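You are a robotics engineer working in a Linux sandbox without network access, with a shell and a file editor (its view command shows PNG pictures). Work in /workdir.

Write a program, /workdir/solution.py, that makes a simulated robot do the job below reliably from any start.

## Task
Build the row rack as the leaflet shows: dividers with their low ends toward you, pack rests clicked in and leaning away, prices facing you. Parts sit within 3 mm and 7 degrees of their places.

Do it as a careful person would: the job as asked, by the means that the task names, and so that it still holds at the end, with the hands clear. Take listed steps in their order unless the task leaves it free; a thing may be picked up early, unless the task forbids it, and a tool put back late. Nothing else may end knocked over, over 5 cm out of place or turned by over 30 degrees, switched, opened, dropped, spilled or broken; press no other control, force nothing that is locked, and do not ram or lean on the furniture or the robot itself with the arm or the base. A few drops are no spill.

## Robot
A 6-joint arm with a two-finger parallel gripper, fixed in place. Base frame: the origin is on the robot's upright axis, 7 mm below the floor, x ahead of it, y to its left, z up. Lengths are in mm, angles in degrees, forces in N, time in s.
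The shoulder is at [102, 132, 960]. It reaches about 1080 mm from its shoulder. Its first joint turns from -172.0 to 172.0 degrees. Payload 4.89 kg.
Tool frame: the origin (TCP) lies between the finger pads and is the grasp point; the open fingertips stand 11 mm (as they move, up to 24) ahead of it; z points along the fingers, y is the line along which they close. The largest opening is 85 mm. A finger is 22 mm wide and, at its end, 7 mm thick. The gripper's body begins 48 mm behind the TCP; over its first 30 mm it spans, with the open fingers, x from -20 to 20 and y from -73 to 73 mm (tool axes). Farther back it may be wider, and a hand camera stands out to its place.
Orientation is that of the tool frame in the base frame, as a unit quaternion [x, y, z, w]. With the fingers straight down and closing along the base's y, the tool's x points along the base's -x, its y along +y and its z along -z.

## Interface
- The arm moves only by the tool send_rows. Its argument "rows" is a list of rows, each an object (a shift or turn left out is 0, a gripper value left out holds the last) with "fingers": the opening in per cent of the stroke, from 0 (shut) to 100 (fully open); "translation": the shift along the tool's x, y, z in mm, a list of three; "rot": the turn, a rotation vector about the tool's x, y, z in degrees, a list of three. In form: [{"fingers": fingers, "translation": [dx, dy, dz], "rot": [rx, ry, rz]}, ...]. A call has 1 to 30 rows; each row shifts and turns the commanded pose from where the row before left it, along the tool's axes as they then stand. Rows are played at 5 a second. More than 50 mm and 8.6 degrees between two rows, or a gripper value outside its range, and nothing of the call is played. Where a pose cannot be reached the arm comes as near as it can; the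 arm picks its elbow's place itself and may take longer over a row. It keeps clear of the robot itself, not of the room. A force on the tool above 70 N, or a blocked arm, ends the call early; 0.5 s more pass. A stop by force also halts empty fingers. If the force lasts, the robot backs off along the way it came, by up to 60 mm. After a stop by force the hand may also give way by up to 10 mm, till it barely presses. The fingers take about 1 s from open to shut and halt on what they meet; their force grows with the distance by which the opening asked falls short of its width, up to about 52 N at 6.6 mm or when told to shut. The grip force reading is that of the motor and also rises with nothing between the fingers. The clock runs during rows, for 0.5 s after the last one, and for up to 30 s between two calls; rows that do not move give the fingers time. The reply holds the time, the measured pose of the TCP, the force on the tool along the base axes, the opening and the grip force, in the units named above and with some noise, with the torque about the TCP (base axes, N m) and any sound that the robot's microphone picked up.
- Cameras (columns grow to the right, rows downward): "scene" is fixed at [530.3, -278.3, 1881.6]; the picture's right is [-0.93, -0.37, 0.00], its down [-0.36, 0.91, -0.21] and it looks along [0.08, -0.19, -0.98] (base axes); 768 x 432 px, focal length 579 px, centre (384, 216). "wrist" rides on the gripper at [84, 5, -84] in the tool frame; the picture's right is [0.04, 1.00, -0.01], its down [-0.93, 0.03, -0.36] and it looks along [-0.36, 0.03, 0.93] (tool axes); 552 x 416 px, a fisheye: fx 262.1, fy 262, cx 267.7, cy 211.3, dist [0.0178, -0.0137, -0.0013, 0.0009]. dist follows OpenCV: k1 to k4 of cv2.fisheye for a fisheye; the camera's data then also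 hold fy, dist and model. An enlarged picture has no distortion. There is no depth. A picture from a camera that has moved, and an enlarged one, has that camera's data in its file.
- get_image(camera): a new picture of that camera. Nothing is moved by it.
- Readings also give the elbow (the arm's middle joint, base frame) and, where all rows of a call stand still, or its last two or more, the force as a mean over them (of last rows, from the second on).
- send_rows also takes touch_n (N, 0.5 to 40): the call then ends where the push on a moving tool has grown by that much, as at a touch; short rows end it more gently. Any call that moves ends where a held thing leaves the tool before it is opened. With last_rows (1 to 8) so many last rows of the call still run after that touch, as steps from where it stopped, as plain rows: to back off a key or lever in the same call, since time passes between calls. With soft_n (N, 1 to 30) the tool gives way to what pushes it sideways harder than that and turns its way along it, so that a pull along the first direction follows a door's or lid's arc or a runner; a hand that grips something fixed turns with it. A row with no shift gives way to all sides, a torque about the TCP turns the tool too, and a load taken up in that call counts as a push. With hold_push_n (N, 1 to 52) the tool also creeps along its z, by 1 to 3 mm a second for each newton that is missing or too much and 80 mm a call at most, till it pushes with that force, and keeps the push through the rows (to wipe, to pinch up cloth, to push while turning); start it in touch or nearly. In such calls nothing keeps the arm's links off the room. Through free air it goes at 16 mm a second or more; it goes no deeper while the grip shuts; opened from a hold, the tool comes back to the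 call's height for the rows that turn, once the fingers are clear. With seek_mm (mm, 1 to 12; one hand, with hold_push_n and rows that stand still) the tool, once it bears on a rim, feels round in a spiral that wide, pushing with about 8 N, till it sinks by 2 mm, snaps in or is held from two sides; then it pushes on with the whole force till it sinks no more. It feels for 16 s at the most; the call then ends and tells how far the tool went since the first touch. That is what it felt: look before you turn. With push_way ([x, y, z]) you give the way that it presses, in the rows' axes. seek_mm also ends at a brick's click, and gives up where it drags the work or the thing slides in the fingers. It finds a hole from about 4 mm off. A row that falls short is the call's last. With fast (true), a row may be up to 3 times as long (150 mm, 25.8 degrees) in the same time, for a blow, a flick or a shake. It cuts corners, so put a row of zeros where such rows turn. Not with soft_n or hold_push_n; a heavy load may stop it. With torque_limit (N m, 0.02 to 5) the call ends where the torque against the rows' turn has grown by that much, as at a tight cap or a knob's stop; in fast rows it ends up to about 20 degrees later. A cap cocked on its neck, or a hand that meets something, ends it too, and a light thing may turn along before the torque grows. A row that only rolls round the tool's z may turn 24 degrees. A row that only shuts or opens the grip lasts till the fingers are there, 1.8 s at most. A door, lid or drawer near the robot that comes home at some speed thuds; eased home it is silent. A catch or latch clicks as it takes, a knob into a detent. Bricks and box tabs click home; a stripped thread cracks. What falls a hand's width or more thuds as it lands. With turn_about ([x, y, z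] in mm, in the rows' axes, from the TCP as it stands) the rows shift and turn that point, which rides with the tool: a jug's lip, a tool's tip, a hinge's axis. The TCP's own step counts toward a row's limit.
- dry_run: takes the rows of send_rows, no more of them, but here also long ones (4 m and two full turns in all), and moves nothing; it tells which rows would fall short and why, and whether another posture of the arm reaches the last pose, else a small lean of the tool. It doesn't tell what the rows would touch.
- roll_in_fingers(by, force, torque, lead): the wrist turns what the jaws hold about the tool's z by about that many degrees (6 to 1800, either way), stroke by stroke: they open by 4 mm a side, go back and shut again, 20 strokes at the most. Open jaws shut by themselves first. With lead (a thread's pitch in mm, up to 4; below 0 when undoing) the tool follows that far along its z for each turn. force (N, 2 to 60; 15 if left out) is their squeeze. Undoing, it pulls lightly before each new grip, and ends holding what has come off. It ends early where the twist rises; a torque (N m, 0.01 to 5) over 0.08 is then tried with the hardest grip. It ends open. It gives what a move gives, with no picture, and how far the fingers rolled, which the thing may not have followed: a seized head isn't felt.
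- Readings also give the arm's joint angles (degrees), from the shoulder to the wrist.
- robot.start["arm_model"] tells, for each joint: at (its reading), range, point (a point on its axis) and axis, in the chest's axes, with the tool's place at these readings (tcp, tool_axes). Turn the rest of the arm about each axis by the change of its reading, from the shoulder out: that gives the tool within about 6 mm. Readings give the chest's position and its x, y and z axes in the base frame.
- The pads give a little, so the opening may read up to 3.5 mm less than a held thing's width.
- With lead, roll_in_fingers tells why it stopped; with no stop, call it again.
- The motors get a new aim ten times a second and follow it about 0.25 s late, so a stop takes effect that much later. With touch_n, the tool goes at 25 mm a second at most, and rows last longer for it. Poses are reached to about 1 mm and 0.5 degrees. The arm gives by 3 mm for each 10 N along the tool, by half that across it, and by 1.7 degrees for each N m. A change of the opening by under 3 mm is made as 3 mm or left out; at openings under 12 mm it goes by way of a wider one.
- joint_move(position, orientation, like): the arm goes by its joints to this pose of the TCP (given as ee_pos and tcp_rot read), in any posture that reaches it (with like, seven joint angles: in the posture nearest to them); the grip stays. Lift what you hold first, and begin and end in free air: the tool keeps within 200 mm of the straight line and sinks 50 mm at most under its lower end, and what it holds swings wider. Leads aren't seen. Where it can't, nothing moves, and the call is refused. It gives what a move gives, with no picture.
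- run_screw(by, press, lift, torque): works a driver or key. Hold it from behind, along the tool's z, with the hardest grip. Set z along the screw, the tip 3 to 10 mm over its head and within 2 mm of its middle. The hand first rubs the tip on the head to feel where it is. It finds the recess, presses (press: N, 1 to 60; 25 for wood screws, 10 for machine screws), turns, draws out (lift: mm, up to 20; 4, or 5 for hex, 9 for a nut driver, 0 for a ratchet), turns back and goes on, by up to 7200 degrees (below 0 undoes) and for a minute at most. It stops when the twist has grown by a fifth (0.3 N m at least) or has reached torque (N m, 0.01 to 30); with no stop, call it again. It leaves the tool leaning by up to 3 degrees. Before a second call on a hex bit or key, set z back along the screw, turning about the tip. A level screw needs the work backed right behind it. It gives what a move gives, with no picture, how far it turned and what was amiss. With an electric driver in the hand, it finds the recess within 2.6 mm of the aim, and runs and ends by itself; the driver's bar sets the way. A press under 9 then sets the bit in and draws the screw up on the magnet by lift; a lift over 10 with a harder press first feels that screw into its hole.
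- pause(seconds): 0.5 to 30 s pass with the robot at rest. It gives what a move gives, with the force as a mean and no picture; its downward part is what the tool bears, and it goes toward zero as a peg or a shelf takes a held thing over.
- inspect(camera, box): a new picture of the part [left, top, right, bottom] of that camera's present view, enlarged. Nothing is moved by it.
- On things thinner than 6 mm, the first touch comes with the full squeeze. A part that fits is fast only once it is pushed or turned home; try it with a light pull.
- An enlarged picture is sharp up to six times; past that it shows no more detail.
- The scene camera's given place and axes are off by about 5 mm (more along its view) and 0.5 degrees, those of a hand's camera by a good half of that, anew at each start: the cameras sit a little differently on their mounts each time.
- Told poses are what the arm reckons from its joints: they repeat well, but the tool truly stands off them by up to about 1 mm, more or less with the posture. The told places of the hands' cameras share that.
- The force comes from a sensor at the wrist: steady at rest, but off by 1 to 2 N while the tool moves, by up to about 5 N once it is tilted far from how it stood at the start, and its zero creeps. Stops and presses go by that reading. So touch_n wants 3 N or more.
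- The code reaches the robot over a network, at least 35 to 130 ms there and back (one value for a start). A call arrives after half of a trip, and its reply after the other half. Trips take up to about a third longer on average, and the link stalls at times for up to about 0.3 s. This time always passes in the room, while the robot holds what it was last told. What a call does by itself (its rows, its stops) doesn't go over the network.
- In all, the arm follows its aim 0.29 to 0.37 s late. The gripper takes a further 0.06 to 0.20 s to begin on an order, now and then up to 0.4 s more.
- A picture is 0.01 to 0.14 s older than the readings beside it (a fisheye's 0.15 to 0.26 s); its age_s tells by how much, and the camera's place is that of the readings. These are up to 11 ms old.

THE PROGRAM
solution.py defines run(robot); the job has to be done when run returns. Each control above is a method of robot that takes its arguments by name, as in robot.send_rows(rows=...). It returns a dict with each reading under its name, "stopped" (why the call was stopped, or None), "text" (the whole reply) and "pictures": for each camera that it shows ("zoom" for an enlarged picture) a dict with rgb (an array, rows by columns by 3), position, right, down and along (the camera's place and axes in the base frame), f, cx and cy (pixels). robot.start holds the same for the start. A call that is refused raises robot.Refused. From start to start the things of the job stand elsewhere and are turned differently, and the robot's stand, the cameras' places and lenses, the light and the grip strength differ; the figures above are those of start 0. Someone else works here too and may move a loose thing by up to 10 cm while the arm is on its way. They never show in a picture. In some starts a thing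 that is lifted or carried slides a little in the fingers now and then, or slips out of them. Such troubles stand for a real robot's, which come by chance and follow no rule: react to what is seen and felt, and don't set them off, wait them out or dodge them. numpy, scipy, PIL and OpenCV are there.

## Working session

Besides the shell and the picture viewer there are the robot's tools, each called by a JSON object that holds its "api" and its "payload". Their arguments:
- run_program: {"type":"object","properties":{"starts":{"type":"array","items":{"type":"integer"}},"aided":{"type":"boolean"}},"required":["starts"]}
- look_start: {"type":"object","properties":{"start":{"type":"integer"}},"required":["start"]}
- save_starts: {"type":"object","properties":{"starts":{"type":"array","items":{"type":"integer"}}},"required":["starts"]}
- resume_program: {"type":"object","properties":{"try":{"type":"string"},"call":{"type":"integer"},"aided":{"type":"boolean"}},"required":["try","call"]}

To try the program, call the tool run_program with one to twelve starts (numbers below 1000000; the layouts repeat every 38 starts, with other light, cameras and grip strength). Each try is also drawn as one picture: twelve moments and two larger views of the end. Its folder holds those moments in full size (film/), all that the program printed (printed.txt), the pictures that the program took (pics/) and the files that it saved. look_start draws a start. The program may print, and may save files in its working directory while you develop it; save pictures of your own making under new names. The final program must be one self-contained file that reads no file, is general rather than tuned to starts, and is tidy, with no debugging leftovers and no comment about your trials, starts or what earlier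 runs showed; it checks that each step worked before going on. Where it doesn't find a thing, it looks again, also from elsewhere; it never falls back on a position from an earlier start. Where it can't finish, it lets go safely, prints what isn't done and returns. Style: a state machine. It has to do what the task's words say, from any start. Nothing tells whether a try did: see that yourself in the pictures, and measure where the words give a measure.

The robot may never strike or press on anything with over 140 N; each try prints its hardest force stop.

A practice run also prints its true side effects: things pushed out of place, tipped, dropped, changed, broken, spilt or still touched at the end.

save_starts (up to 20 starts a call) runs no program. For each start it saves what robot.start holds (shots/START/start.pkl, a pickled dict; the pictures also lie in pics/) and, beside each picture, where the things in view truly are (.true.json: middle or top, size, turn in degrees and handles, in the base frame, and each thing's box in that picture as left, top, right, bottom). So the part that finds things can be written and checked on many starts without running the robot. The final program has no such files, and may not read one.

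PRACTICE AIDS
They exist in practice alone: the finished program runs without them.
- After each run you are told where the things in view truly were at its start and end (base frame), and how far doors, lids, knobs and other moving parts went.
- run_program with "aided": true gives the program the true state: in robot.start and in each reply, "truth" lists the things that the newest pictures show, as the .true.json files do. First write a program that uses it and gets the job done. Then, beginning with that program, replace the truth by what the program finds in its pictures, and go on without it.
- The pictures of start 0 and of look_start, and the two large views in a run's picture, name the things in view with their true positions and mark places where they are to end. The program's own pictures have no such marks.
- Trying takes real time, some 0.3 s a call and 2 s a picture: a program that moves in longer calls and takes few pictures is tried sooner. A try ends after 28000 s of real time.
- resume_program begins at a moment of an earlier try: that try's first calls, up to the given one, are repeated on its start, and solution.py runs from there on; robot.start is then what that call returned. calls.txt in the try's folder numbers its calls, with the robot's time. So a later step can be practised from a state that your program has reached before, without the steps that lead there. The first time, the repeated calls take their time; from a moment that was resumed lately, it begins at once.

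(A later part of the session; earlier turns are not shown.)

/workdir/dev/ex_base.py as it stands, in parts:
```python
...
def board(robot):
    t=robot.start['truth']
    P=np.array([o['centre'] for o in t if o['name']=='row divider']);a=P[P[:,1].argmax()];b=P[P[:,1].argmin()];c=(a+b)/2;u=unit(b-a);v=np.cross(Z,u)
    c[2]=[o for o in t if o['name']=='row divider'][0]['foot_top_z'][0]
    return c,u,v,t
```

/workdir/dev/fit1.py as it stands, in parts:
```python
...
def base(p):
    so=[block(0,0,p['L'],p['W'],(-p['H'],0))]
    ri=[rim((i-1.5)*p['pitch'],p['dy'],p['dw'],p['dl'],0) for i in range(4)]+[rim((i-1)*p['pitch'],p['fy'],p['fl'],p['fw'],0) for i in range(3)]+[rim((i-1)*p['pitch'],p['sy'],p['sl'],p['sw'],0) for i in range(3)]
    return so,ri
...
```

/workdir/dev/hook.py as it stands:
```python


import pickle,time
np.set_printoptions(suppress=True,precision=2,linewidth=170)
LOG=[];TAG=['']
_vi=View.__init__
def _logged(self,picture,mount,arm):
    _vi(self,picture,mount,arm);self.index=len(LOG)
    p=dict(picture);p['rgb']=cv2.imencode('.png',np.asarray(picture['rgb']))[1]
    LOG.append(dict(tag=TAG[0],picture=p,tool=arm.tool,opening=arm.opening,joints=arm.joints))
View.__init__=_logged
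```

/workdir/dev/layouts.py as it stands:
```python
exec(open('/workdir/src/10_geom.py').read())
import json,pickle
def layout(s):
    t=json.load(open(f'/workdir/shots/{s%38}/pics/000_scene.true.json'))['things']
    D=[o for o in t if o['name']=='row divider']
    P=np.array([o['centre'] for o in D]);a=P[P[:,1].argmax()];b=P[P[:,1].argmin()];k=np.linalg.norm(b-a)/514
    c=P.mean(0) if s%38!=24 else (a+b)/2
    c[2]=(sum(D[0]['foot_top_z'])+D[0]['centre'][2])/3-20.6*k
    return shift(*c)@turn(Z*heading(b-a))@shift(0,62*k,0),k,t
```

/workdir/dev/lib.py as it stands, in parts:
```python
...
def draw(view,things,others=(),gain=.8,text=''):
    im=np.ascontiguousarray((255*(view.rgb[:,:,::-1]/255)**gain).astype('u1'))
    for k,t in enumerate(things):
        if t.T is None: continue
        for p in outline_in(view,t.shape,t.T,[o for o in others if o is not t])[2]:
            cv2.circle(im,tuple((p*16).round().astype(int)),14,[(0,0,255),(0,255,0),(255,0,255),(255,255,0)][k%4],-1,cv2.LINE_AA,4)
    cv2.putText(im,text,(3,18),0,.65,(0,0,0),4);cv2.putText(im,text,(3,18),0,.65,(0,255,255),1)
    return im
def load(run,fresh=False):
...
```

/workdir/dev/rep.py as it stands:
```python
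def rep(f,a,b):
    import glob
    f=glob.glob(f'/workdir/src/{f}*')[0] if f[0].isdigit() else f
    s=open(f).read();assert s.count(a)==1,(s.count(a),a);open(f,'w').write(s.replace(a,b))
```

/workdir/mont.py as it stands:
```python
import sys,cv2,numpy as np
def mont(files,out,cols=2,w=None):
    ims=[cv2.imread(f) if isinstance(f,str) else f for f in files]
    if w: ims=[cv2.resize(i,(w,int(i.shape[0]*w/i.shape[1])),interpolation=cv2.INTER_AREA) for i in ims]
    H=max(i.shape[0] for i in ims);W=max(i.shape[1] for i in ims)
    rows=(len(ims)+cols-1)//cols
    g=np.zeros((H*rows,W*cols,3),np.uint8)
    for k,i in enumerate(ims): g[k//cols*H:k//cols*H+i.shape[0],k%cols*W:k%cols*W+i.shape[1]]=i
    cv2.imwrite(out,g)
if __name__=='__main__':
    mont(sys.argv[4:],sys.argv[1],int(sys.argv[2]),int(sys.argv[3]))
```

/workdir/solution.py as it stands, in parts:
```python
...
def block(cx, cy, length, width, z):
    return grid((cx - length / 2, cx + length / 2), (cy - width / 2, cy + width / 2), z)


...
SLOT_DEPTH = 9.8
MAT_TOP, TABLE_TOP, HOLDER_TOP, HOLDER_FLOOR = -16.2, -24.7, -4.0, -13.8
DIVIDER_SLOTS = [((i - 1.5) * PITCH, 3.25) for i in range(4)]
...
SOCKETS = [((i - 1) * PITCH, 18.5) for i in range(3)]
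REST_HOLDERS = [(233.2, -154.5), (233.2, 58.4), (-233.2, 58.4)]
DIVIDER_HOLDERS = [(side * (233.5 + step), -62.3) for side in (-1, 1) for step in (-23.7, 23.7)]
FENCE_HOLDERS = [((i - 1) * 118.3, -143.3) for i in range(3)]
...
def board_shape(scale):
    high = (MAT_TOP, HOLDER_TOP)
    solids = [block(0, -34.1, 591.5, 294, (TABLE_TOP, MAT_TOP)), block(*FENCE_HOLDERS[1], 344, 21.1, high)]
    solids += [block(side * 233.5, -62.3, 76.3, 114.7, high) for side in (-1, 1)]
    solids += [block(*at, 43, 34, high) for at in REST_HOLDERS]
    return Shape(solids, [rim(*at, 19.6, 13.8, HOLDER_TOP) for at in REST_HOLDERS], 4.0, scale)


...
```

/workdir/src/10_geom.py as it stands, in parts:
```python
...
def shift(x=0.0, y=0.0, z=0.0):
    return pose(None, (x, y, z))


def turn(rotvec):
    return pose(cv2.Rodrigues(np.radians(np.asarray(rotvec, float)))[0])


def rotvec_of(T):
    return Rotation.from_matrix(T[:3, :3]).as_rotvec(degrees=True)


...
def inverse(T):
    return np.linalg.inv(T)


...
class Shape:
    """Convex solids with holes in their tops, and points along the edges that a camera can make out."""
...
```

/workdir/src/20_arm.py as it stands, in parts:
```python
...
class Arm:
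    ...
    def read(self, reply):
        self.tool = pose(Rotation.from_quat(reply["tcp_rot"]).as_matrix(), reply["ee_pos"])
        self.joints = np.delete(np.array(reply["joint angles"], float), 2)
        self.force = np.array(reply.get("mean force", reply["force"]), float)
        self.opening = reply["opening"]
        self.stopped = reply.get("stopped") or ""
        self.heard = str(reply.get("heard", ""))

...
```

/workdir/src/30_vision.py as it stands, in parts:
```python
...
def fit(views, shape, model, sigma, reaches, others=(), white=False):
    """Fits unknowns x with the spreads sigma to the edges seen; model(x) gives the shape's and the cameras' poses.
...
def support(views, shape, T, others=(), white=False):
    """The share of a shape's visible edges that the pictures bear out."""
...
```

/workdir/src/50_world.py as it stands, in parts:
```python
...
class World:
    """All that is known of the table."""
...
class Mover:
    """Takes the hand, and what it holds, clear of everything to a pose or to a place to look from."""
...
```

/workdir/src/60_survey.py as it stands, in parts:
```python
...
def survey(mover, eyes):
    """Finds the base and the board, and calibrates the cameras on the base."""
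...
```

View /tmp/m.png

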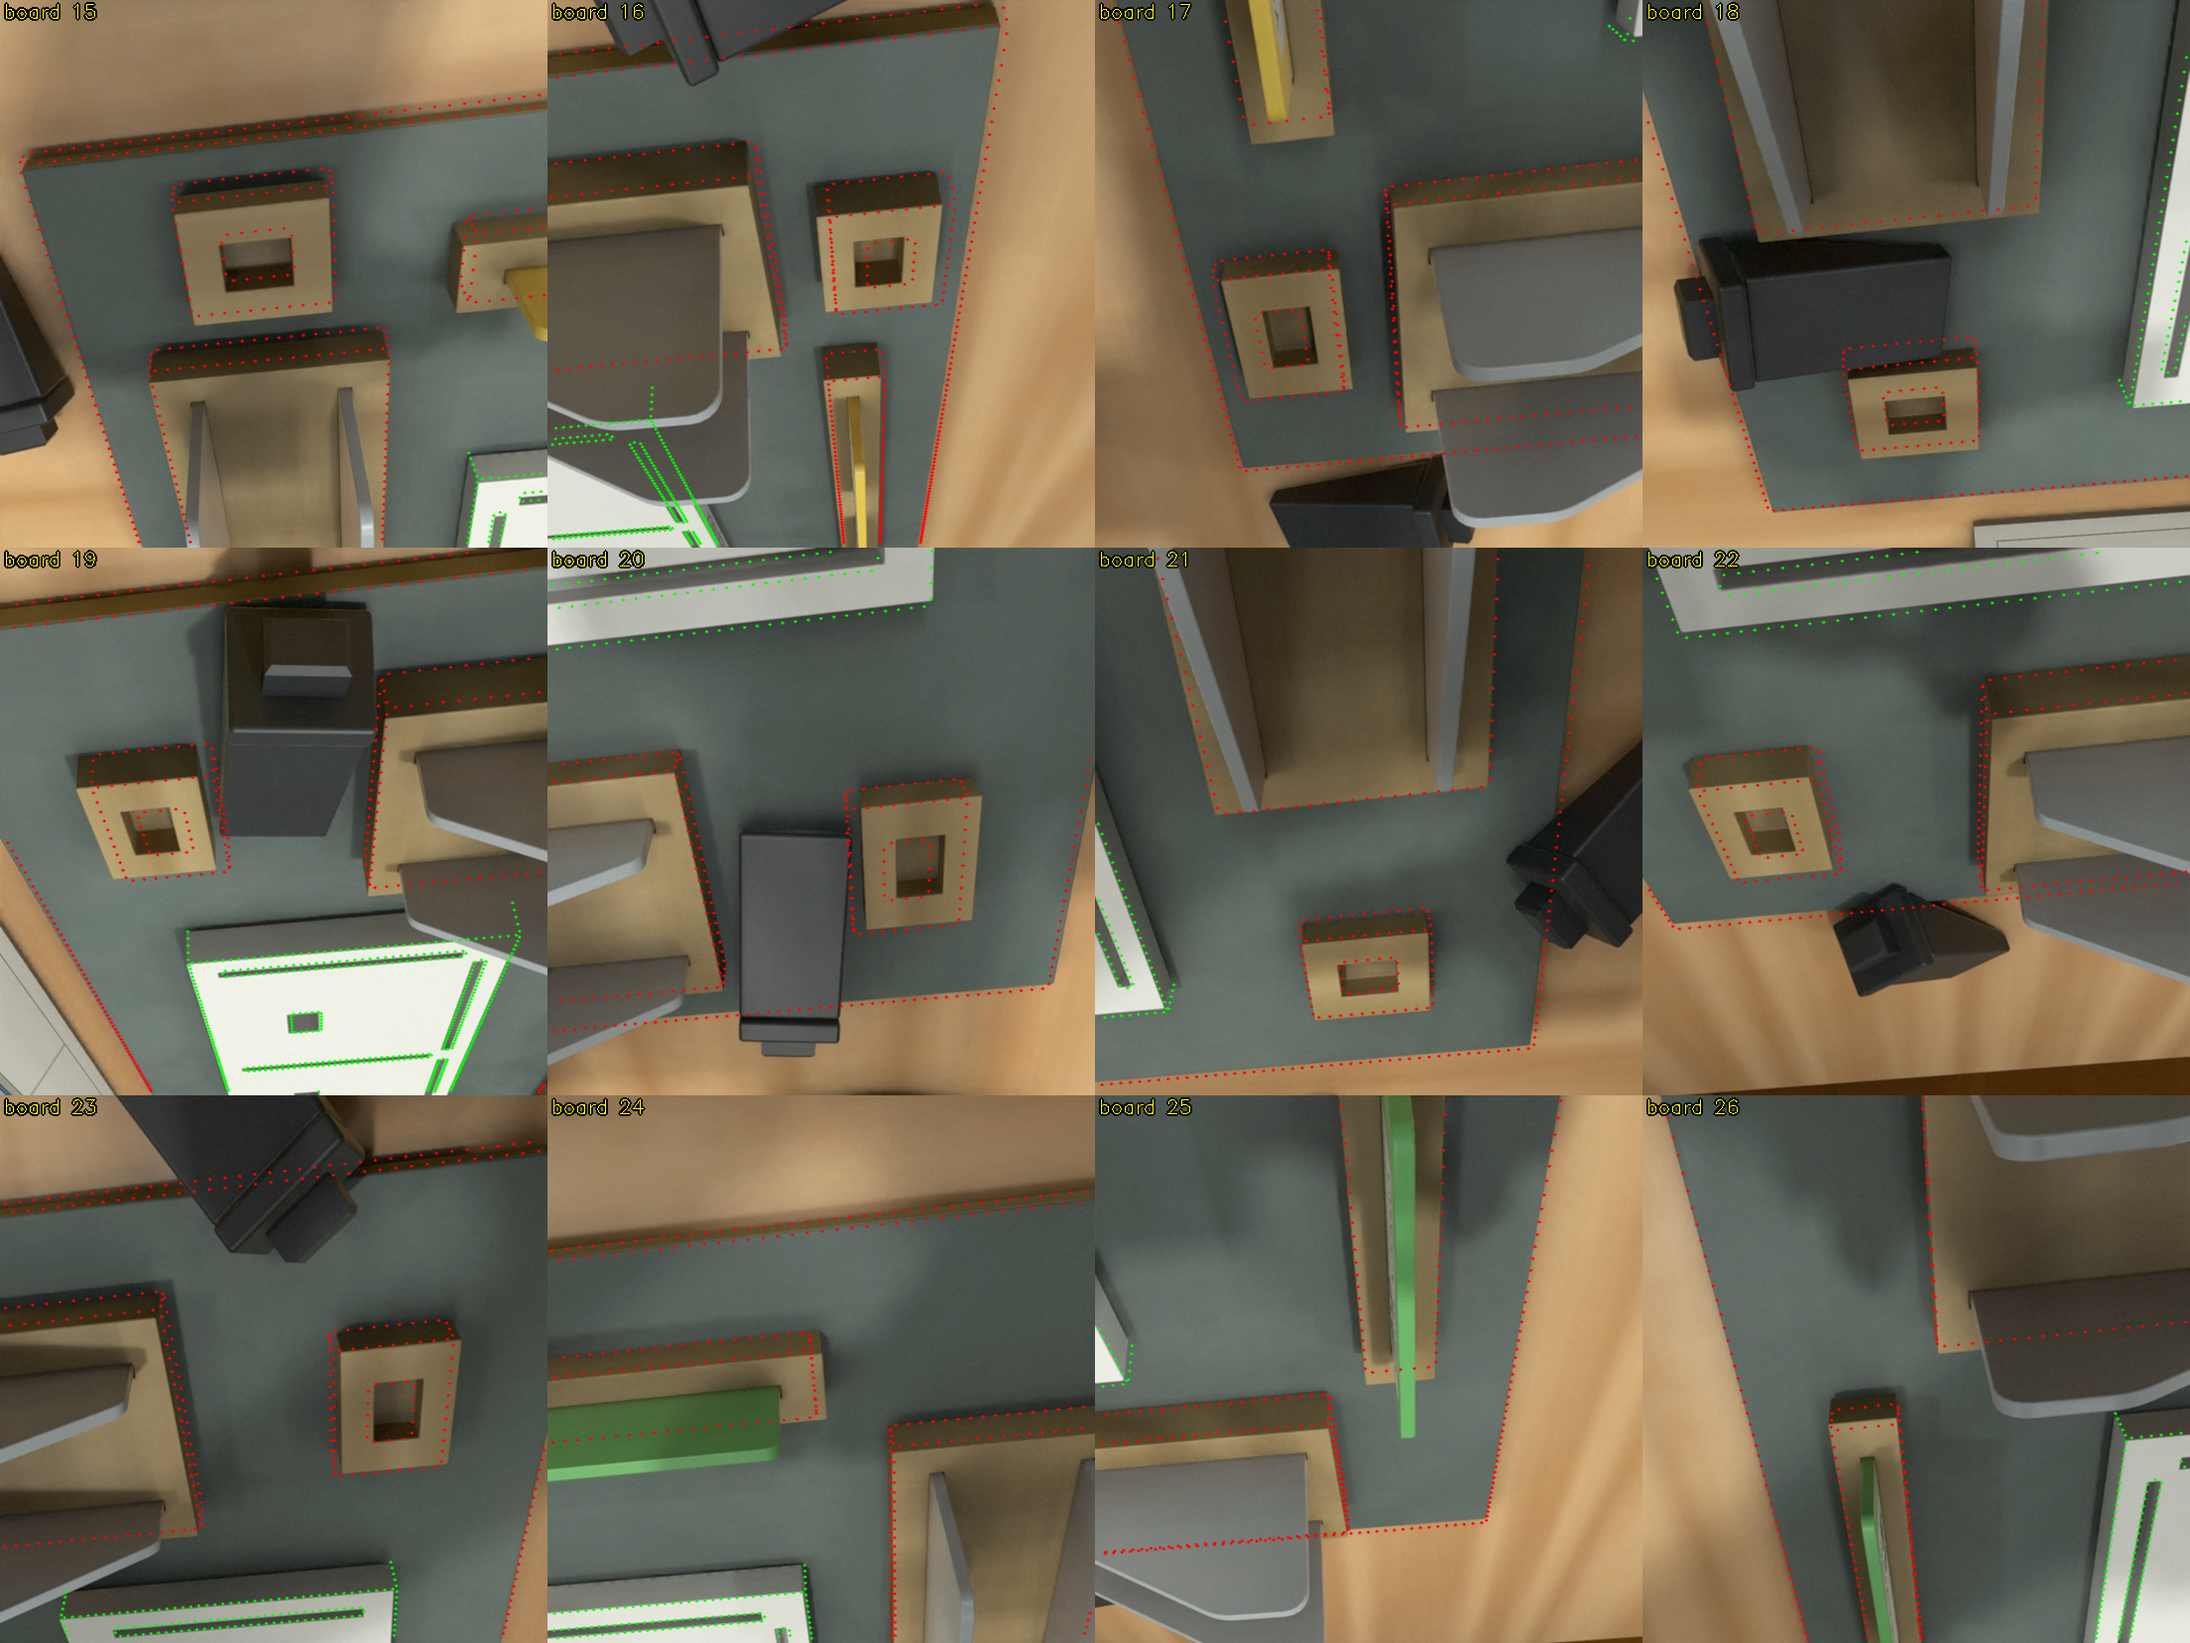

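```bash
cd /workdir && cat > dev/t_board.py <<'E'
exec(open('/workdir/dev/lib.py').read())
for run in ('020_start42','020_start26','020_start13'):
    L=load(run);w=World(L['base'],L['scale']);k=w.scale
    vs=[v for v in L['tagged']('board','survey','over') if v.size[0]!=768]
    print(run,k,(inverse(w.base.T)@L['board'])[:3,3],rotvec_of(inverse(w.base.T)@L['board']))
    B=w.board.T
    for i,s in enumerate(w.board.shape.solids):
        sh=Shape([s],[w.board.shape.rims[i-4]] if i>=4 else [],2.0);c=sh.middle;size=np.ptp(s,axis=0);n=len(vs)
        def model(x): return B@shift(*c+x[:3])@turn(Z*x[6])@np.diag([*(1+x[3:6]/size),1])@shift(*-c),[v.camera for v in vs]
        x=fit(vs,sh,model,[4,4,3,4,4,3,.3],(6,6,5,4,3,3,2,2,1.5,1.5,1),[w.base])
        cc=(c+x[:3])/k;ss=(size+x[3:6])/k
        print(i,cc[:2],ss[:2],'z %.1f %.1f'%(cc[2]-ss[2]/2,cc[2]+ss[2]/2),'yaw %.2f'%x[6],'abs size',(ss*k))
E
python dev/t_board.py
```

```text
020_start42 1.0026818154027886 [-0.03  0.12  0.02] [ 0.09 -0.03 -0.03]
0 [  0.19 -33.34] [589.79 295.51] z -27.0 -17.7 yaw 0.14 abs size [591.37 296.3    9.35]
1 [   0.29 -142.87] [351.37  20.85] z -21.9 -1.9 yaw 0.12 abs size [352.31  20.91  20.  ]
2 [-232.72  -62.43] [ 76.17 113.47] z -16.4 -0.8 yaw 0.11 abs size [ 76.37 113.77  15.59]
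3 [233.24 -60.91] [ 76.38 113.56] z -16.7 -1.0 yaw 0.31 abs size [ 76.59 113.87  15.75]
4 [ 233.66 -151.38] [41.97 33.98] z -17.0 -4.5 yaw 0.17 abs size [42.08 34.07 12.45]
5 [232.95  62.78] [41.95 34.13] z -16.4 -4.9 yaw 0.18 abs size [42.06 34.22 11.52]
6 [-232.83   61.15] [41.87 34.03] z -16.4 -4.6 yaw 0.12 abs size [41.98 34.12 11.84]
020_start26 0.9980125297714563 [-0.06  0.39  0.26] [ 0.06 -0.1  -0.06]
0 [  0.08 -33.39] [590.85 295.58] z -17.9 -17.7 yaw 0.12 abs size [589.68 294.99   0.2 ]
1 [   0.4  -143.28] [352.32  21.08] z -16.8 -2.1 yaw 0.03 abs size [351.62  21.04  14.63]
2 [-233.46  -62.48] [ 76.13 114.47] z -16.7 -0.8 yaw 0.08 abs size [ 75.98 114.24  15.86]
3 [234.06 -61.2 ] [ 76.52 114.25] z -17.6 -1.8 yaw 0.16 abs size [ 76.37 114.02  15.8 ]
4 [ 233.89 -151.93] [41.89 34.27] z -17.3 -5.1 yaw 0.04 abs size [41.81 34.2  12.22]
5 [233.71  62.92] [42.17 34.27] z -17.7 -5.5 yaw -0.04 abs size [42.08 34.21 12.21]
6 [-233.47   61.57] [41.95 34.14] z -16.9 -4.7 yaw 0.00 abs size [41.87 34.07 12.11]
020_start13 1.0412593108954302 [0.13 0.17 0.33] [ 0.08 -0.01  0.02]
0 [  0.12 -33.53] [591.72 295.81] z -27.0 -17.5 yaw 0.03 abs size [616.14 308.01   9.94]
1 [   0.1  -143.42] [353.11  20.94] z -17.5 -2.5 yaw 0.02 abs size [367.67  21.81  15.61]
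2 [-233.86  -62.27] [ 76.28 114.51] z -16.9 -1.2 yaw 0.04 abs size [ 79.42 119.23  16.43]
3 [234.   -61.89] [ 76.17 114.  ] z -17.0 -1.1 yaw 0.02 abs size [ 79.31 118.7   16.64]
4 [ 234.06 -152.8 ] [41.96 34.18] z -16.9 -4.9 yaw -0.09 abs size [43.69 35.59 12.49]
5 [234.02  61.95] [41.95 34.2 ] z -16.7 -4.7 yaw 0.06 abs size [43.68 35.61 12.48]
6 [-233.88   61.81] [41.91 34.22] z -16.9 -4.8 yaw -0.08 abs size [43.64 35.63 12.62]
```

```bash
cd /workdir && python - <<'E'
exec(open('dev/rep.py').read())
rep('40','''MAT_TOP, TABLE_TOP, HOLDER_TOP, HOLDER_FLOOR = -16.2, -24.7, -4.0, -13.8''','''MAT_TOP, TABLE_TOP, HOLDER_TOP, HOLDER_FLOOR = -17.0, -26.0, -4.8, -14.5''')
rep('40','''REST_HOLDERS = [(233.2, -154.5), (233.2, 58.4), (-233.2, 58.4)]
DIVIDER_HOLDERS = [(side * (233.5 + step), -62.3) for side in (-1, 1) for step in (-23.7, 23.7)]''','''REST_HOLDERS = [(233.7, -152.5), (233.7, 62.0), (-233.7, 62.0)]
DIVIDER_HOLDERS = [(side * 233.7 + step, -61.9) for side in (-1, 1) for step in (-23.7, 23.7)]''')
rep('40','''    high = (MAT_TOP, HOLDER_TOP)
    solids = [block(0, -34.1, 591.5, 294, (TABLE_TOP, MAT_TOP)), block(*FENCE_HOLDERS[1], 344, 21.1, high)]
    solids += [block(side * 233.5, -62.3, 76.3, 114.7, high) for side in (-1, 1)]
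    solids += [block(*at, 43, 34, high) for at in REST_HOLDERS]''','''    solids = [block(0, -33.5, 591, 295.6, (TABLE_TOP, MAT_TOP)), block(*FENCE_HOLDERS[1], 352.4, 21, (MAT_TOP, -2.2))]
    solids += [block(side * 233.7, -61.9, 76.3, 114.1, (MAT_TOP, -1.1)) for side in (-1, 1)]
    solids += [block(*at, 42, 34.2, (MAT_TOP, HOLDER_TOP)) for at in REST_HOLDERS]''')
E
(cat src/*.py dev/hook.py dev/collect.py; echo "BOARD=[]") > solution.py
```

```text
(no output)
```

{"api": "run_program", "payload": {"starts": [38002,38007,38009,38011,38019,38021,38023,38030,38035,38018]}}

```text
start 38002: the program crashed; ended at 20 s after 11 calls; force stops 0; side effects: none; picture: runs/021_start38002/film.png
truly, at the start (base frame, mm): row divider middle [922.0, -135.0, 786.0], turned 133.0 degrees; row divider middle [888.0, -166.0, 786.0], turned 133.0 degrees; row divider middle [591.0, -444.0, 786.0], turned 133.0 degrees; row divider middle [557.0, -475.0, 786.0], turned 133.0 degrees; price fence middle [617.0, -330.0, 770.0], turned -137.0 degrees; price fence middle [677.0, -235.0, 770.0], turned -140.0 degrees; price fence middle [760.0, -158.0, 770.0], turned 45.0 degrees; pack rest middle [968.0, -277.0, 762.0], turned 127.0 degrees; pack rest middle [843.0, -431.0, 754.0], turned -137.0 degrees; pack rest middle [339.0, -527.0, 747.0], turned 132.0 degrees; glue shelf middle [367.0, -216.0, 751.0], turned -152.0 degrees; row rack parts board middle [758.0, -325.0, 753.0], turned -137.0 degrees
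truly, at the end (base frame, mm): row divider middle [922.0, -135.0, 786.0], turned 133.0 degrees; row divider middle [888.0, -166.0, 786.0], turned 133.0 degrees; row divider middle [591.0, -444.0, 786.0], turned 133.0 degrees; row divider middle [557.0, -475.0, 786.0], turned 133.0 degrees; price fence middle [617.0, -330.0, 770.0], turned -137.0 degrees; price fence middle [677.0, -235.0, 770.0], turned -140.0 degrees; price fence middle [760.0, -158.0, 770.0], turned 45.0 degrees; pack rest middle [968.0, -277.0, 762.0], turned 127.0 degrees; pack rest middle [843.0, -431.0, 754.0], turned -137.0 degrees; pack rest middle [339.0, -527.0, 747.0], turned 132.0 degrees; row rack base middle [781.0, -349.0, 757.0], turned -137.0 degrees; row rack parts board middle [758.0, -325.0, 753.0], turned -137.0 degrees; row rack leaflet middle [844.0, -608.0, 875.0], turned -137.0 degrees; thumb nut middle [500.0, -534.0, 747.0], turned 174.0 degrees
Traceback (most recent call last):
  File "solution.py", line 940, in run
    w=survey(mover,eyes)
  File "solution.py", line 922, in survey
    raise Trouble("the pictures of the base do not agree")
<run_path>.Trouble: the pictures of the base do not agree

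start 38007: the program crashed; ended at 18 s after 11 calls; force stops 0; side effects: none; picture: runs/021_start38007/film.png
truly, at the start (base frame, mm): row divider middle [805.0, -46.0, 791.0], turned -36.0 degrees; row divider middle [777.0, -84.0, 791.0], turned -36.0 degrees; row divider middle [528.0, -433.0, 791.0], turned -36.0 degrees; row divider middle [500.0, -470.0, 791.0], turned -36.0 degrees; price fence middle [586.0, -209.0, 777.0], turned -126.0 degrees; price fence middle [514.0, -307.0, 777.0], turned -126.0 degrees; price fence middle [703.0, -110.0, 754.0], turned -126.0 degrees; pack rest middle [968.0, -84.0, 755.0], turned -76.0 degrees; pack rest middle [654.0, -600.0, 754.0], turned 153.0 degrees; pack rest middle [433.0, -511.0, 750.0], turned -131.0 degrees; glue shelf middle [581.0, -277.0, 787.0], turned -128.0 degrees; stand plinth middle [586.0, 20.0, 812.0], turned 52.0 degrees; row rack parts board middle [677.0, -275.0, 756.0], turned -126.0 degrees; row rack base middle [703.0, -293.0, 761.0], turned -126.0 degrees
truly, at the end (base frame, mm): row divider middle [805.0, -46.0, 791.0], turned -36.0 degrees; row divider middle [777.0, -84.0, 791.0], turned -36.0 degrees; row divider middle [528.0, -433.0, 791.0], turned -36.0 degrees; row divider middle [500.0, -470.0, 791.0], turned -36.0 degrees; price fence middle [586.0, -209.0, 777.0], turned -126.0 degrees; price fence middle [514.0, -307.0, 777.0], turned -126.0 degrees; price fence middle [703.0, -110.0, 754.0], turned -126.0 degrees; pack rest middle [968.0, -84.0, 755.0], turned -76.0 degrees; pack rest middle [654.0, -600.0, 754.0], turned 153.0 degrees; pack rest middle [433.0, -511.0, 750.0], turned -131.0 degrees; row rack base middle [703.0, -293.0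, 761.0], turned -126.0 degrees; row rack parts board middle [677.0, -275.0, 756.0], turned -126.0 degrees; glue shelf middle [581.0, -277.0, 787.0], turned -128.0 degrees; row rack leaflet middle [905.0, -422.0, 884.0], turned -126.0 degrees; stand plinth middle [586.0, 20.0, 812.0], turned 52.0 degrees
Traceback (most recent call last):
  File "solution.py", line 940, in run
    w=survey(mover,eyes)
  File "solution.py", line 922, in survey
    raise Trouble("the pictures of the base do not agree")
<run_path>.Trouble: the pictures of the base do not agree

start 38009: the program crashed; ended at 20 s after 11 calls; force stops 0; side effects: none; picture: runs/021_start38009/film.png
truly, at the start (base frame, mm): row divider middle [920.0, -329.0, 792.0], turned 122.0 degrees; row divider middle [878.0, -355.0, 792.0], turned 122.0 degrees; row divider middle [509.0, -582.0, 792.0], turned 122.0 degrees; row divider middle [467.0, -607.0, 792.0], turned 122.0 degrees; price fence middle [650.0, -397.0, 777.0], turned 32.0 degrees; price fence middle [545.0, -461.0, 777.0], turned 32.0 degrees; price fence middle [755.0, -332.0, 777.0], turned 32.0 degrees; pack rest middle [959.0, -499.0, 759.0], turned 92.0 degrees; pack rest middle [510.0, -759.0, 757.0], turned -81.0 degrees; pack rest middle [203.0, -734.0, 750.0], turned -50.0 degrees; stand pillar middle [519.0, -223.0, 752.0], turned -136.0 degrees; glue shelf middle [290.0, -530.0, 752.0], turned 116.0 degrees; row rack parts board middle [709.0, -493.0, 756.0], turned -148.0 degrees; row rack base middle [727.0, -523.0, 761.0], turned -148.0 degrees
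truly, at the end (base frame, mm): row divider middle [509.0, -582.0, 792.0], turned 122.0 degrees; row divider middle [467.0, -607.0, 792.0], turned 122.0 degrees; price fence middle [650.0, -397.0, 777.0], turned 32.0 degrees; price fence middle [545.0, -461.0, 777.0], turned 32.0 degrees; price fence middle [755.0, -332.0, 777.0], turned 32.0 degrees; pack rest middle [959.0, -499.0, 759.0], turned 92.0 degrees; pack rest middle [510.0, -759.0, 757.0], turned -81.0 degrees; pack rest middle [203.0, -734.0, 750.0], turned -50.0 degrees; row rack parts board middle [709.0, -493.0, 756.0], turned -148.0 degrees; row rack base middle [727.0, -523.0, 761.0], turned -148.0 degrees; stand pillar middle [519.0, -223.0, 752.0], turned -136.0 degrees; row rack leaflet middle [677.0, -824.0, 881.0], turned -148.0 degrees
Traceback (most recent call last):
  File "solution.py", line 940, in run
    w=survey(mover,eyes)
  File "solution.py", line 922, in survey
    raise Trouble("the pictures of the base do not agree")
<run_path>.Trouble: the pictures of the base do not agree

start 38011: the program ran to its end; ended at 39 s after 25 calls; force stops 0; side effects: none; picture: runs/021_start38011/film.png
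truly, at the start (base frame, mm): row divider middle [800.0, -312.0, 783.0], turned -44.0 degrees; row divider middle [767.0, -346.0, 783.0], turned -44.0 degrees; row divider middle [474.0, -648.0, 783.0], turned -44.0 degrees; row divider middle [440.0, -682.0, 783.0], turned -44.0 degrees; price fence middle [562.0, -440.0, 769.0], turned -134.0 degrees; price fence middle [478.0, -525.0, 769.0], turned -134.0 degrees; price fence middle [645.0, -355.0, 769.0], turned -134.0 degrees; pack rest middle [967.0, -380.0, 742.0], turned 56.0 degrees; pack rest middle [540.0, -816.0, 750.0], turned -44.0 degrees; pack rest middle [322.0, -674.0, 742.0], turned 2.0 degrees
truly, at the end (base frame, mm): row divider middle [800.0, -312.0, 783.0], turned -44.0 degrees; row divider middle [767.0, -346.0, 783.0], turned -44.0 degrees; row divider middle [474.0, -648.0, 783.0], turned -44.0 degrees; row divider middle [440.0, -682.0, 783.0], turned -44.0 degrees; price fence middle [562.0, -440.0, 769.0], turned -134.0 degrees; price fence middle [478.0, -525.0, 769.0], turned -134.0 degrees; price fence middle [645.0, -355.0, 769.0], turned -134.0 degrees; pack rest middle [967.0, -380.0, 742.0], turned 56.0 degrees; pack rest middle [540.0, -816.0, 750.0], turned -44.0 degrees; pack rest middle [322.0, -674.0, 742.0], turned 2.0 degrees; stand pillar middle [485.0, -612.0, 753.0], turned -117.0 degrees; row rack parts board middle [640.0, -517.0, 748.0], turned -134.0 degrees; row rack base middle [664.0, -540.0, 764.0], turned -135.0 degrees; glue shelf middle [649.0, -759.0, 754.0], turned 101.0 degrees; yellow t-shirt middle [407.0, -920.0, 773.0], its own corners (two of the hem, then the upper outer ends) [[354.0, -855.0, 737.0], [431.0, -906.0, 737.0], [348.0, -1004.0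, 736.0], [418.0, -827.0, 737.0]], the middle of its top edge [422.0, -1031.0, 742.0], 17% lying open
scale 1.0016 base [ 663.44 -539.21  772.81] [  -1.49   -6.25 -134.21] board [-1.39  0.17 -0.07] [-4.22  3.   -0.01] {'wrist': array([-0.79, -2.94, -5.78,  0.05,  0.12, -0.09]), 'scene': array([ 1.39,  4.95, -0.7 ,  0.23,  0.01, -0.58])} 16 s

start 38019: the program ran to its end; ended at 36 s after 25 calls; force stops 0; side effects: none; picture: runs/021_start38019/film.png
truly, at the start (base frame, mm): row divider middle [653.0, 301.0, 789.0], turned 180.0 degrees; row divider middle [653.0, 254.0, 789.0], turned 180.0 degrees; row divider middle [652.0, -160.0, 789.0], turned 180.0 degrees; row divider middle [652.0, -207.0, 789.0], turned 180.0 degrees; price fence middle [573.0, 47.0, 775.0], turned 90.0 degrees; price fence middle [555.0, -69.0, 772.0], turned 90.0 degrees; price fence middle [555.0, 166.0, 772.0], turned 92.0 degrees; pack rest middle [813.0, 289.0, 757.0], turned -167.0 degrees; pack rest middle [850.0, -244.0, 749.0], turned 9.0 degrees; pack rest middle [464.0, -227.0, 749.0], turned -76.0 degrees; row rack parts board middle [681.0, 47.0, 754.0], turned -90.0 degrees; row rack base middle [714.0, 47.0, 759.0], turned -90.0 degrees
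truly, at the end (base frame, mm): row divider middle [653.0, 301.0, 789.0], turned 180.0 degrees; row divider middle [653.0, 254.0, 789.0], turned 180.0 degrees; row divider middle [652.0, -160.0, 789.0], turned 180.0 degrees; row divider middle [652.0, -207.0, 789.0], turned 180.0 degrees; price fence middle [573.0, 47.0, 775.0], turned 90.0 degrees; price fence middle [555.0, -69.0, 772.0], turned 90.0 degrees; price fence middle [555.0, 166.0, 772.0], turned 92.0 degrees; pack rest middle [813.0, 289.0, 757.0], turned -167.0 degrees; pack rest middle [850.0, -244.0, 749.0], turned 9.0 degrees; pack rest middle [464.0, -227.0, 749.0], turned -76.0 degrees; glue stick middle [526.0, -333.0, 754.0], turned 63.0 degrees; stand pillar middle [435.0, -272.0, 751.0], turned -129.0 degrees; yellow t-shirt middle [794.0, -405.0, 779.0], its own corners (two of the hem, then the upper outer ends) [[710.0, -395.0, 744.0], [801.0, -378.0, 744.0], [810.0, -506.0, 743.0], [736.0, -330.0, 744.0]], the middle of its top edge [882.0, -474.0, 749.0], 17% lying open; thumb nut middle [799.0, -604.0, 749.0], turned -145.0 degrees; row rack parts board middle [681.0, 47.0, 754.0], turned -90.0 degrees; row rack base middle [714.0, 47.0, 759.0], turned -90.0 degrees
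scale 0.9853 base [713.79  47.23 767.59] [  0.08  -0.05 -90.15] board [-0.11  0.03 -0.02] [-0.19 -0.04 -0.  ] {'wrist': array([ 2.  ,  1.36, -1.31,  0.38, -0.32,  0.09]), 'scene': array([-2.62, 14.51,  1.  ,  0.66,  0.23,  0.09])} 15 s

start 38021: the program ran to its end; ended at 40 s after 25 calls; force stops 0; side effects: none; picture: runs/021_start38021/film.png
truly, at the start (base frame, mm): row divider middle [831.0, -165.0, 792.0], turned 146.0 degrees; row divider middle [804.0, -204.0, 792.0], turned 146.0 degrees; row divider middle [571.0, -546.0, 792.0], turned 146.0 degrees; row divider middle [544.0, -584.0, 792.0], turned 146.0 degrees; price fence middle [621.0, -330.0, 778.0], turned 56.0 degrees; price fence middle [555.0, -427.0, 778.0], turned 55.0 degrees; price fence middle [679.0, -222.0, 775.0], turned 54.0 degrees; pack rest middle [913.0, -153.0, 757.0], turned -164.0 degrees; pack rest middle [691.0, -678.0, 761.0], turned -152.0 degrees; pack rest middle [406.0, -532.0, 752.0], turned -14.0 degrees
truly, at the end (base frame, mm): row divider middle [831.0, -165.0, 792.0], turned 146.0 degrees; row divider middle [804.0, -204.0, 792.0], turned 146.0 degrees; row divider middle [571.0, -546.0, 792.0], turned 146.0 degrees; row divider middle [544.0, -584.0, 792.0], turned 146.0 degrees; price fence middle [621.0, -330.0, 778.0], turned 56.0 degrees; price fence middle [555.0, -427.0, 778.0], turned 55.0 degrees; price fence middle [679.0, -222.0, 775.0], turned 54.0 degrees; pack rest middle [913.0, -153.0, 757.0], turned -164.0 degrees; pack rest middle [691.0, -678.0, 761.0], turned -152.0 degrees; pack rest middle [406.0, -532.0, 752.0], turned -14.0 degrees; row rack parts board middle [711.0, -391.0, 758.0], turned -124.0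 degrees; row rack base middle [738.0, -409.0, 762.0], turned -124.0 degrees; thumb nut middle [595.0, -733.0, 756.0], turned 164.0 degrees; yellow t-shirt middle [550.0, -828.0, 782.0], its own corners (two of the hem, then the upper outer ends) [[486.0, -773.0, 747.0], [571.0, -810.0, 747.0], [507.0, -921.0, 746.0], [544.0, -734.0, 747.0]], the middle of its top edge [584.0, -935.0, 752.0], 17% lying open; stand pillar middle [331.0, -797.0, 754.0], turned -149.0 degrees; row rack leaflet middle [932.0, -515.0, 870.0], turned -125.0 degrees
scale 0.9802 base [ 737.05 -409.34  768.88] [  -0.34    0.12 -124.21] board [ 0.1  -0.04 -0.07] [-0.01  0.04  0.  ] {'wrist': array([-1.55, -1.74, -2.29,  0.02, -0.06,  0.3 ]), 'scene': array([ 3.71, -8.16, 10.34, -0.33, -0.35, -0.04])} 17 s

start 38023: the program ran to its end; ended at 37 s after 25 calls; force stops 0; side effects: none; picture: runs/021_start38023/film.png
truly, at the start (base frame, mm): row divider middle [745.0, 429.0, 795.0], turned 169.0 degrees; row divider middle [736.0, 383.0, 795.0], turned 169.0 degrees; row divider middle [660.0, -23.0, 795.0], turned 169.0 degrees; row divider middle [651.0, -69.0, 795.0], turned 169.0 degrees; price fence middle [585.0, 88.0, 779.0], turned 78.0 degrees; price fence middle [598.0, 183.0, 779.0], turned 71.0 degrees; price fence middle [641.0, 310.0, 781.0], turned 79.0 degrees; pack rest middle [900.0, 427.0, 764.0], turned 56.0 degrees; pack rest middle [816.0, -254.0, 755.0], turned 22.0 degrees; pack rest middle [418.0, -242.0, 771.0], turned 49.0 degrees; row rack parts board middle [726.0, 175.0, 761.0], turned -101.0 degrees; row rack base middle [758.0, 169.0, 765.0], turned -101.0 degrees; row rack leaflet middle [971.0, 51.0, 882.0], turned -101.0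 degrees
truly, at the end (base frame, mm): row divider middle [745.0, 429.0, 795.0], turned 169.0 degrees; row divider middle [736.0, 383.0, 795.0], turned 169.0 degrees; row divider middle [660.0, -23.0, 795.0], turned 169.0 degrees; row divider middle [651.0, -69.0, 795.0], turned 169.0 degrees; price fence middle [585.0, 88.0, 779.0], turned 78.0 degrees; price fence middle [598.0, 183.0, 779.0], turned 71.0 degrees; price fence middle [641.0, 310.0, 781.0], turned 79.0 degrees; pack rest middle [900.0, 427.0, 764.0], turned 56.0 degrees; pack rest middle [816.0, -254.0, 755.0], turned 22.0 degrees; pack rest middle [418.0, -242.0, 771.0], turned 49.0 degrees; row rack parts board middle [726.0, 175.0, 761.0], turned -101.0 degrees; row rack base middle [758.0, 169.0, 765.0], turned -101.0 degrees; stand plinth middle [472.0, -286.0, 806.0], turned 58.0 degrees; glue shelf middle [393.0, 267.0, 759.0], turned 160.0 degrees; row rack leaflet middle [971.0, 51.0, 882.0], turned -101.0 degrees
scale 0.9773 base [757.82 168.6  773.55] [  -0.05    0.   -100.8 ] board [ 0.07 -0.05 -0.09] [-0.07  0.04  0.02] {'wrist': array([-3.88,  3.08,  4.21,  0.36,  0.03, -0.  ]), 'scene': array([ 3.26,  4.73,  6.08,  0.42, -0.08,  0.48])} 15 s

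start 38030: the program crashed; ended at 19 s after 11 calls; force stops 0; side effects: none; picture: runs/021_start38030/film.png
truly, at the start (base frame, mm): row divider middle [659.0, 468.0, 785.0], turned -2.0 degrees; row divider middle [657.0, 419.0, 785.0], turned -2.0 degrees; row divider middle [639.0, -15.0, 785.0], turned -2.0 degrees; row divider middle [637.0, -64.0, 785.0], turned -2.0 degrees; price fence middle [565.0, 206.0, 771.0], turned -92.0 degrees; price fence middle [560.0, 83.0, 771.0], turned -92.0 degrees; price fence middle [569.0, 329.0, 771.0], turned -92.0 degrees; pack rest middle [791.0, 381.0, 752.0], turned -122.0 degrees; pack rest middle [731.0, -16.0, 752.0], turned 171.0 degrees; pack rest middle [533.0, -107.0, 749.0], turned 77.0 degrees; stand pillar middle [581.0, 36.0, 754.0], turned -176.0 degrees; row rack parts board middle [678.0, 201.0, 749.0], turned -92.0 degrees; row rack base middle [712.0, 200.0, 754.0], turned -92.0 degrees; thumb nut middle [603.0, -137.0, 744.0], turned -49.0 degrees; row rack leaflet middle [945.0, 36.0, 865.0], turned -91.0 degrees
truly, at the end (base frame, mm): row divider middle [659.0, 468.0, 785.0], turned -2.0 degrees; row divider middle [657.0, 419.0, 785.0], turned -2.0 degrees; row divider middle [639.0, -15.0, 785.0], turned -2.0 degrees; row divider middle [637.0, -64.0, 785.0], turned -2.0 degrees; price fence middle [565.0, 206.0, 771.0], turned -92.0 degrees; price fence middle [560.0, 83.0, 771.0], turned -92.0 degrees; price fence middle [569.0, 329.0, 771.0], turned -92.0 degrees; pack rest middle [791.0, 381.0, 752.0], turned -122.0 degrees; pack rest middle [731.0, -16.0, 752.0], turned 171.0 degrees; pack rest middle [533.0, -107.0, 749.0], turned 77.0 degrees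; row rack base middle [712.0, 200.0, 754.0], turned -92.0 degrees; row rack parts board middle [678.0, 201.0, 749.0], turned -92.0 degrees; stand pillar middle [581.0, 36.0, 754.0], turned -176.0 degrees; row rack leaflet middle [945.0, 36.0, 865.0], turned -91.0 degrees
Traceback (most recent call last):
  File "solution.py", line 940, in run
    w=survey(mover,eyes)
  File "solution.py", line 922, in survey
    raise Trouble("the pictures of the base do not agree")
<run_path>.Trouble: the pictures of the base do not agree

start 38035: the program ran to its end; ended at 39 s after 25 calls; force stops 0; side effects: none; picture: runs/021_start38035/film.png
truly, at the start (base frame, mm): row divider middle [693.0, 374.0, 786.0], turned -180.0 degrees; row divider middle [693.0, 327.0, 786.0], turned -180.0 degrees; row divider middle [694.0, -83.0, 786.0], turned -180.0 degrees; row divider middle [694.0, -129.0, 786.0], turned -180.0 degrees; price fence middle [614.0, 122.0, 772.0], turned 90.0 degrees; price fence middle [614.0, 239.0, 772.0], turned -90.0 degrees; price fence middle [614.0, 6.0, 772.0], turned -90.0 degrees; pack rest middle [797.0, 421.0, 752.0], turned -172.0 degrees; pack rest middle [845.0, -179.0, 751.0], turned -1.0 degrees; pack rest middle [650.0, -198.0, 746.0], turned 88.0 degrees; glue shelf middle [389.0, -184.0, 750.0], turned -46.0 degrees; yellow t-shirt middle [837.0, -329.0, 776.0], its own corners (two of the hem, then the upper outer ends) [[752.0, -320.0, 741.0], [844.0, -302.0, 741.0], [853.0, -431.0, 741.0], [781.0, -257.0, 741.0]], the middle of its top edge [925.0, -398.0, 746.0], 17% lying open
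truly, at the end (base frame, mm): row divider middle [693.0, 374.0, 786.0], turned -180.0 degrees; row divider middle [693.0, 327.0, 786.0], turned -180.0 degrees; row divider middle [694.0, -83.0, 786.0], turned -180.0 degrees; row divider middle [694.0, -129.0, 786.0], turned -180.0 degrees; price fence middle [614.0, 122.0, 772.0], turned 90.0 degrees; price fence middle [614.0, 239.0, 772.0], turned -90.0 degrees; price fence middle [614.0, 6.0, 772.0], turned -90.0 degrees; pack rest middle [797.0, 421.0, 752.0], turned -172.0 degrees; pack rest middle [845.0, -179.0, 751.0], turned -1.0 degrees; pack rest middle [650.0, -198.0, 746.0], turned 88.0 degrees; row rack parts board middle [721.0, 122.0, 752.0], turned -90.0 degrees; row rack base middle [754.0, 122.0, 756.0], turned -90.0 degrees; glue shelf middle [389.0, -184.0, 750.0], turned -46.0 degrees; yellow t-shirt middle [837.0, -329.0, 776.0], its own corners (two of the hem, then the upper outer ends) [[752.0, -320.0, 741.0], [844.0, -302.0, 741.0], [853.0, -431.0, 741.0], [781.0, -257.0, 741.0]], the middle of its top edge [925.0, -398.0, 746.0], 17% lying open; row rack leaflet middle [993.0, 101.0, 875.0], turned -90.0 degrees; thumb nut middle [1040.0, -204.0, 753.0], turned -158.0 degrees
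scale 0.9738 base [754.2  122.19 764.72] [  0.01  -0.07 -89.94] board [ 0.   -0.01 -0.17] [-0.04  0.01 -0.03] {'wrist': array([-0.84,  1.06, -2.19,  0.3 ,  0.2 ,  0.  ]), 'scene': array([ 1.1 ,  2.74,  1.06, -0.14, -0.18,  0.04])} 16 s

start 38018: the program ran to its end; ended at 40 s after 25 calls; force stops 0; side effects: none; picture: runs/021_start38018/film.png
truly, at the start (base frame, mm): row divider middle [777.0, -296.0, 784.0], turned -52.0 degrees; row divider middle [740.0, -326.0, 784.0], turned -52.0 degrees; row divider middle [413.0, -581.0, 784.0], turned -52.0 degrees; row divider middle [375.0, -609.0, 784.0], turned -52.0 degrees; price fence middle [527.0, -390.0, 770.0], turned -142.0 degrees; price fence middle [435.0, -462.0, 770.0], turned -142.0 degrees; price fence middle [620.0, -317.0, 770.0], turned -142.0 degrees; pack rest middle [892.0, -437.0, 749.0], turned -146.0 degrees; pack rest middle [441.0, -785.0, 744.0], turned -111.0 degrees; pack rest middle [279.0, -521.0, 749.0], turned 47.0 degrees; thumb nut middle [404.0, -520.0, 760.0], turned -179.0 degrees; thumb nut middle [594.0, -402.0, 753.0], turned -149.0 degrees
truly, at the end (base frame, mm): row divider middle [777.0, -296.0, 784.0], turned -52.0 degrees; row divider middle [740.0, -326.0, 784.0], turned -52.0 degrees; row divider middle [413.0, -581.0, 784.0], turned -52.0 degrees; row divider middle [375.0, -609.0, 784.0], turned -52.0 degrees; price fence middle [527.0, -390.0, 770.0], turned -142.0 degrees; price fence middle [435.0, -462.0, 770.0], turned -142.0 degrees; price fence middle [620.0, -317.0, 770.0], turned -142.0 degrees; pack rest middle [892.0, -437.0, 749.0], turned -146.0 degrees; pack rest middle [441.0, -785.0, 744.0], turned -111.0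 degrees; pack rest middle [279.0, -521.0, 749.0], turned 47.0 degrees; thumb nut middle [404.0, -520.0, 760.0], turned -179.0 degrees; row rack parts board middle [594.0, -476.0, 749.0], turned -142.0 degrees; thumb nut middle [594.0, -402.0, 753.0], turned -149.0 degrees; row rack base middle [629.0, -499.0, 754.0], turned -142.0 degrees; yellow t-shirt middle [318.0, -838.0, 774.0], its own corners (two of the hem, then the upper outer ends) [[275.0, -765.0, 739.0], [344.0, -827.0, 739.0], [247.0, -912.0, 738.0], [342.0, -747.0, 738.0]], the middle of its top edge [316.0, -950.0, 744.0], 17% lying open; row rack leaflet middle [754.0, -703.0, 870.0], turned -142.0 degrees
scale 0.9879 base [ 629.26 -498.02  763.35] [  -0.01    0.16 -142.07] board [ 1.32 -3.9  -2.26] [0.01 0.07 0.25] {'wrist': array([-1.48, -1.87,  0.13,  0.01, -0.02,  0.05]), 'scene': array([ 5.96,  5.7 , -3.96,  0.29,  0.  , -0.01])} 16 s
```

```bash
cd /workdir && cat dev/t_survey.py; cat > dev/t_survey.py <<'E'
exec(open('/workdir/dev/lib.py').read())
ims=[]
for run in sys.argv[1:]:
    L=load(run,True);vs=L['tagged']('survey');it=iter(vs);eyes=L['eyes'];eyes.whole_scene=lambda:next(it);eyes.zoom=lambda *a:next(it)
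    m=Mover(L['arm'],eyes);m.look_at=lambda *a,**k:None;m.park=lambda:None;t0=time.time()
    try: survey(m,eyes)
    except Trouble as e: print(e)
    w=m.world;TB,k,t=layout(L['s'])
    print(run,'k %.4f %.4f'%(w.scale,k),(inverse(TB)@w.base.T)[:3,3],rotvec_of(inverse(TB)@w.base.T),(inverse(TB)@w.board.T)[:3,3],np.array([support([v],w.base.shape,w.base.T,white=True) for v in vs[1:]]),'%.2f'%support(vs[1:],w.board.shape,w.board.T,[w.base]),'%.1f s'%(time.time()-t0))
    ims+=[cv2.resize(draw(v,[w.board,w.base],[w.base],text=run),None,fx=.7*552/v.size[0],fy=.7*552/v.size[0],interpolation=cv2.INTER_AREA) for v in vs[1:6]]
mont(ims,'/tmp/m.png',5)
E
python dev/t_survey.py 021_start38002 021_start38007 021_start38009 021_start38030 021_start38011
```

```text
exec(open('/workdir/dev/lib.py').read())
ims=[]
for r in sys.argv[1:]:
    L=load(r,True);V=L['tagged']('survey');it=iter(V);eyes=L['eyes'];m=Mover(L['arm'],eyes)
    eyes.zoom=eyes.whole_scene=lambda *a,**k:next(it);m.look_at=lambda *a,**k:None
    try: survey(m,eyes)
    except Trouble as e: print(e)
    w=m.world;TB,k,_=layout(L['s'])
    print(r,'k %.3f %.4f'%(k,w.scale),apply(inverse(TB),w.base.T[:3,3]),rotvec_of(inverse(TB)@w.base.T),eyes.mounts['wrist'],eyes.mounts['scene'],np.array([support([v],w.base.shape,w.base.T,white=True) for v in V]))
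    ims+=[draw(v,[w.base,w.board],[w.base],1) for v in V[1:]]
mont(ims[:10],'/tmp/a.png',5,400)
the pictures of the base do not agree
021_start38002 k 0.9741 0.9705 [-5.71  6.03  2.64] [ 1.02  0.04 -1.6 ] [-5.71  6.03  2.64] [0.25 0.97 0.47 0.7  0.61] 0.50 1.2 s
the pictures of the base do not agree
021_start38007 k 1.0184 1.0162 [-1.56 -1.21 -0.56] [-0.07 -0.05  0.06] [-1.56 -1.21 -0.56] [0.35 0.91 0.98 0.75 0.97] 0.44 1.3 s
the pictures of the base do not agree
021_start38009 k 1.0291 1.0340 [-0.05 -0.9  -2.33] [-0.09 -0.11  0.1 ] [-0.05 -0.9  -2.33] [0.07 0.97 0.98 0.84 0.87] 0.69 1.2 s
the pictures of the base do not agree
021_start38030 k 1.0332 1.0359 [-0.33 -0.38 -0.03] [-0.12 -0.13  0.53] [-0.33 -0.38 -0.03] [0.37 0.94 0.98 0.83 0.97] 0.65 1.2 s
021_start38011 k 1.0016 1.0044 [ 0.14 -1.88 10.5 ] [ 4.07 -2.99 -0.1 ] [-1.25 -1.7  10.37] [0.88 0.96 0.97 0.91 0.98] 0.35 1.4 s
```

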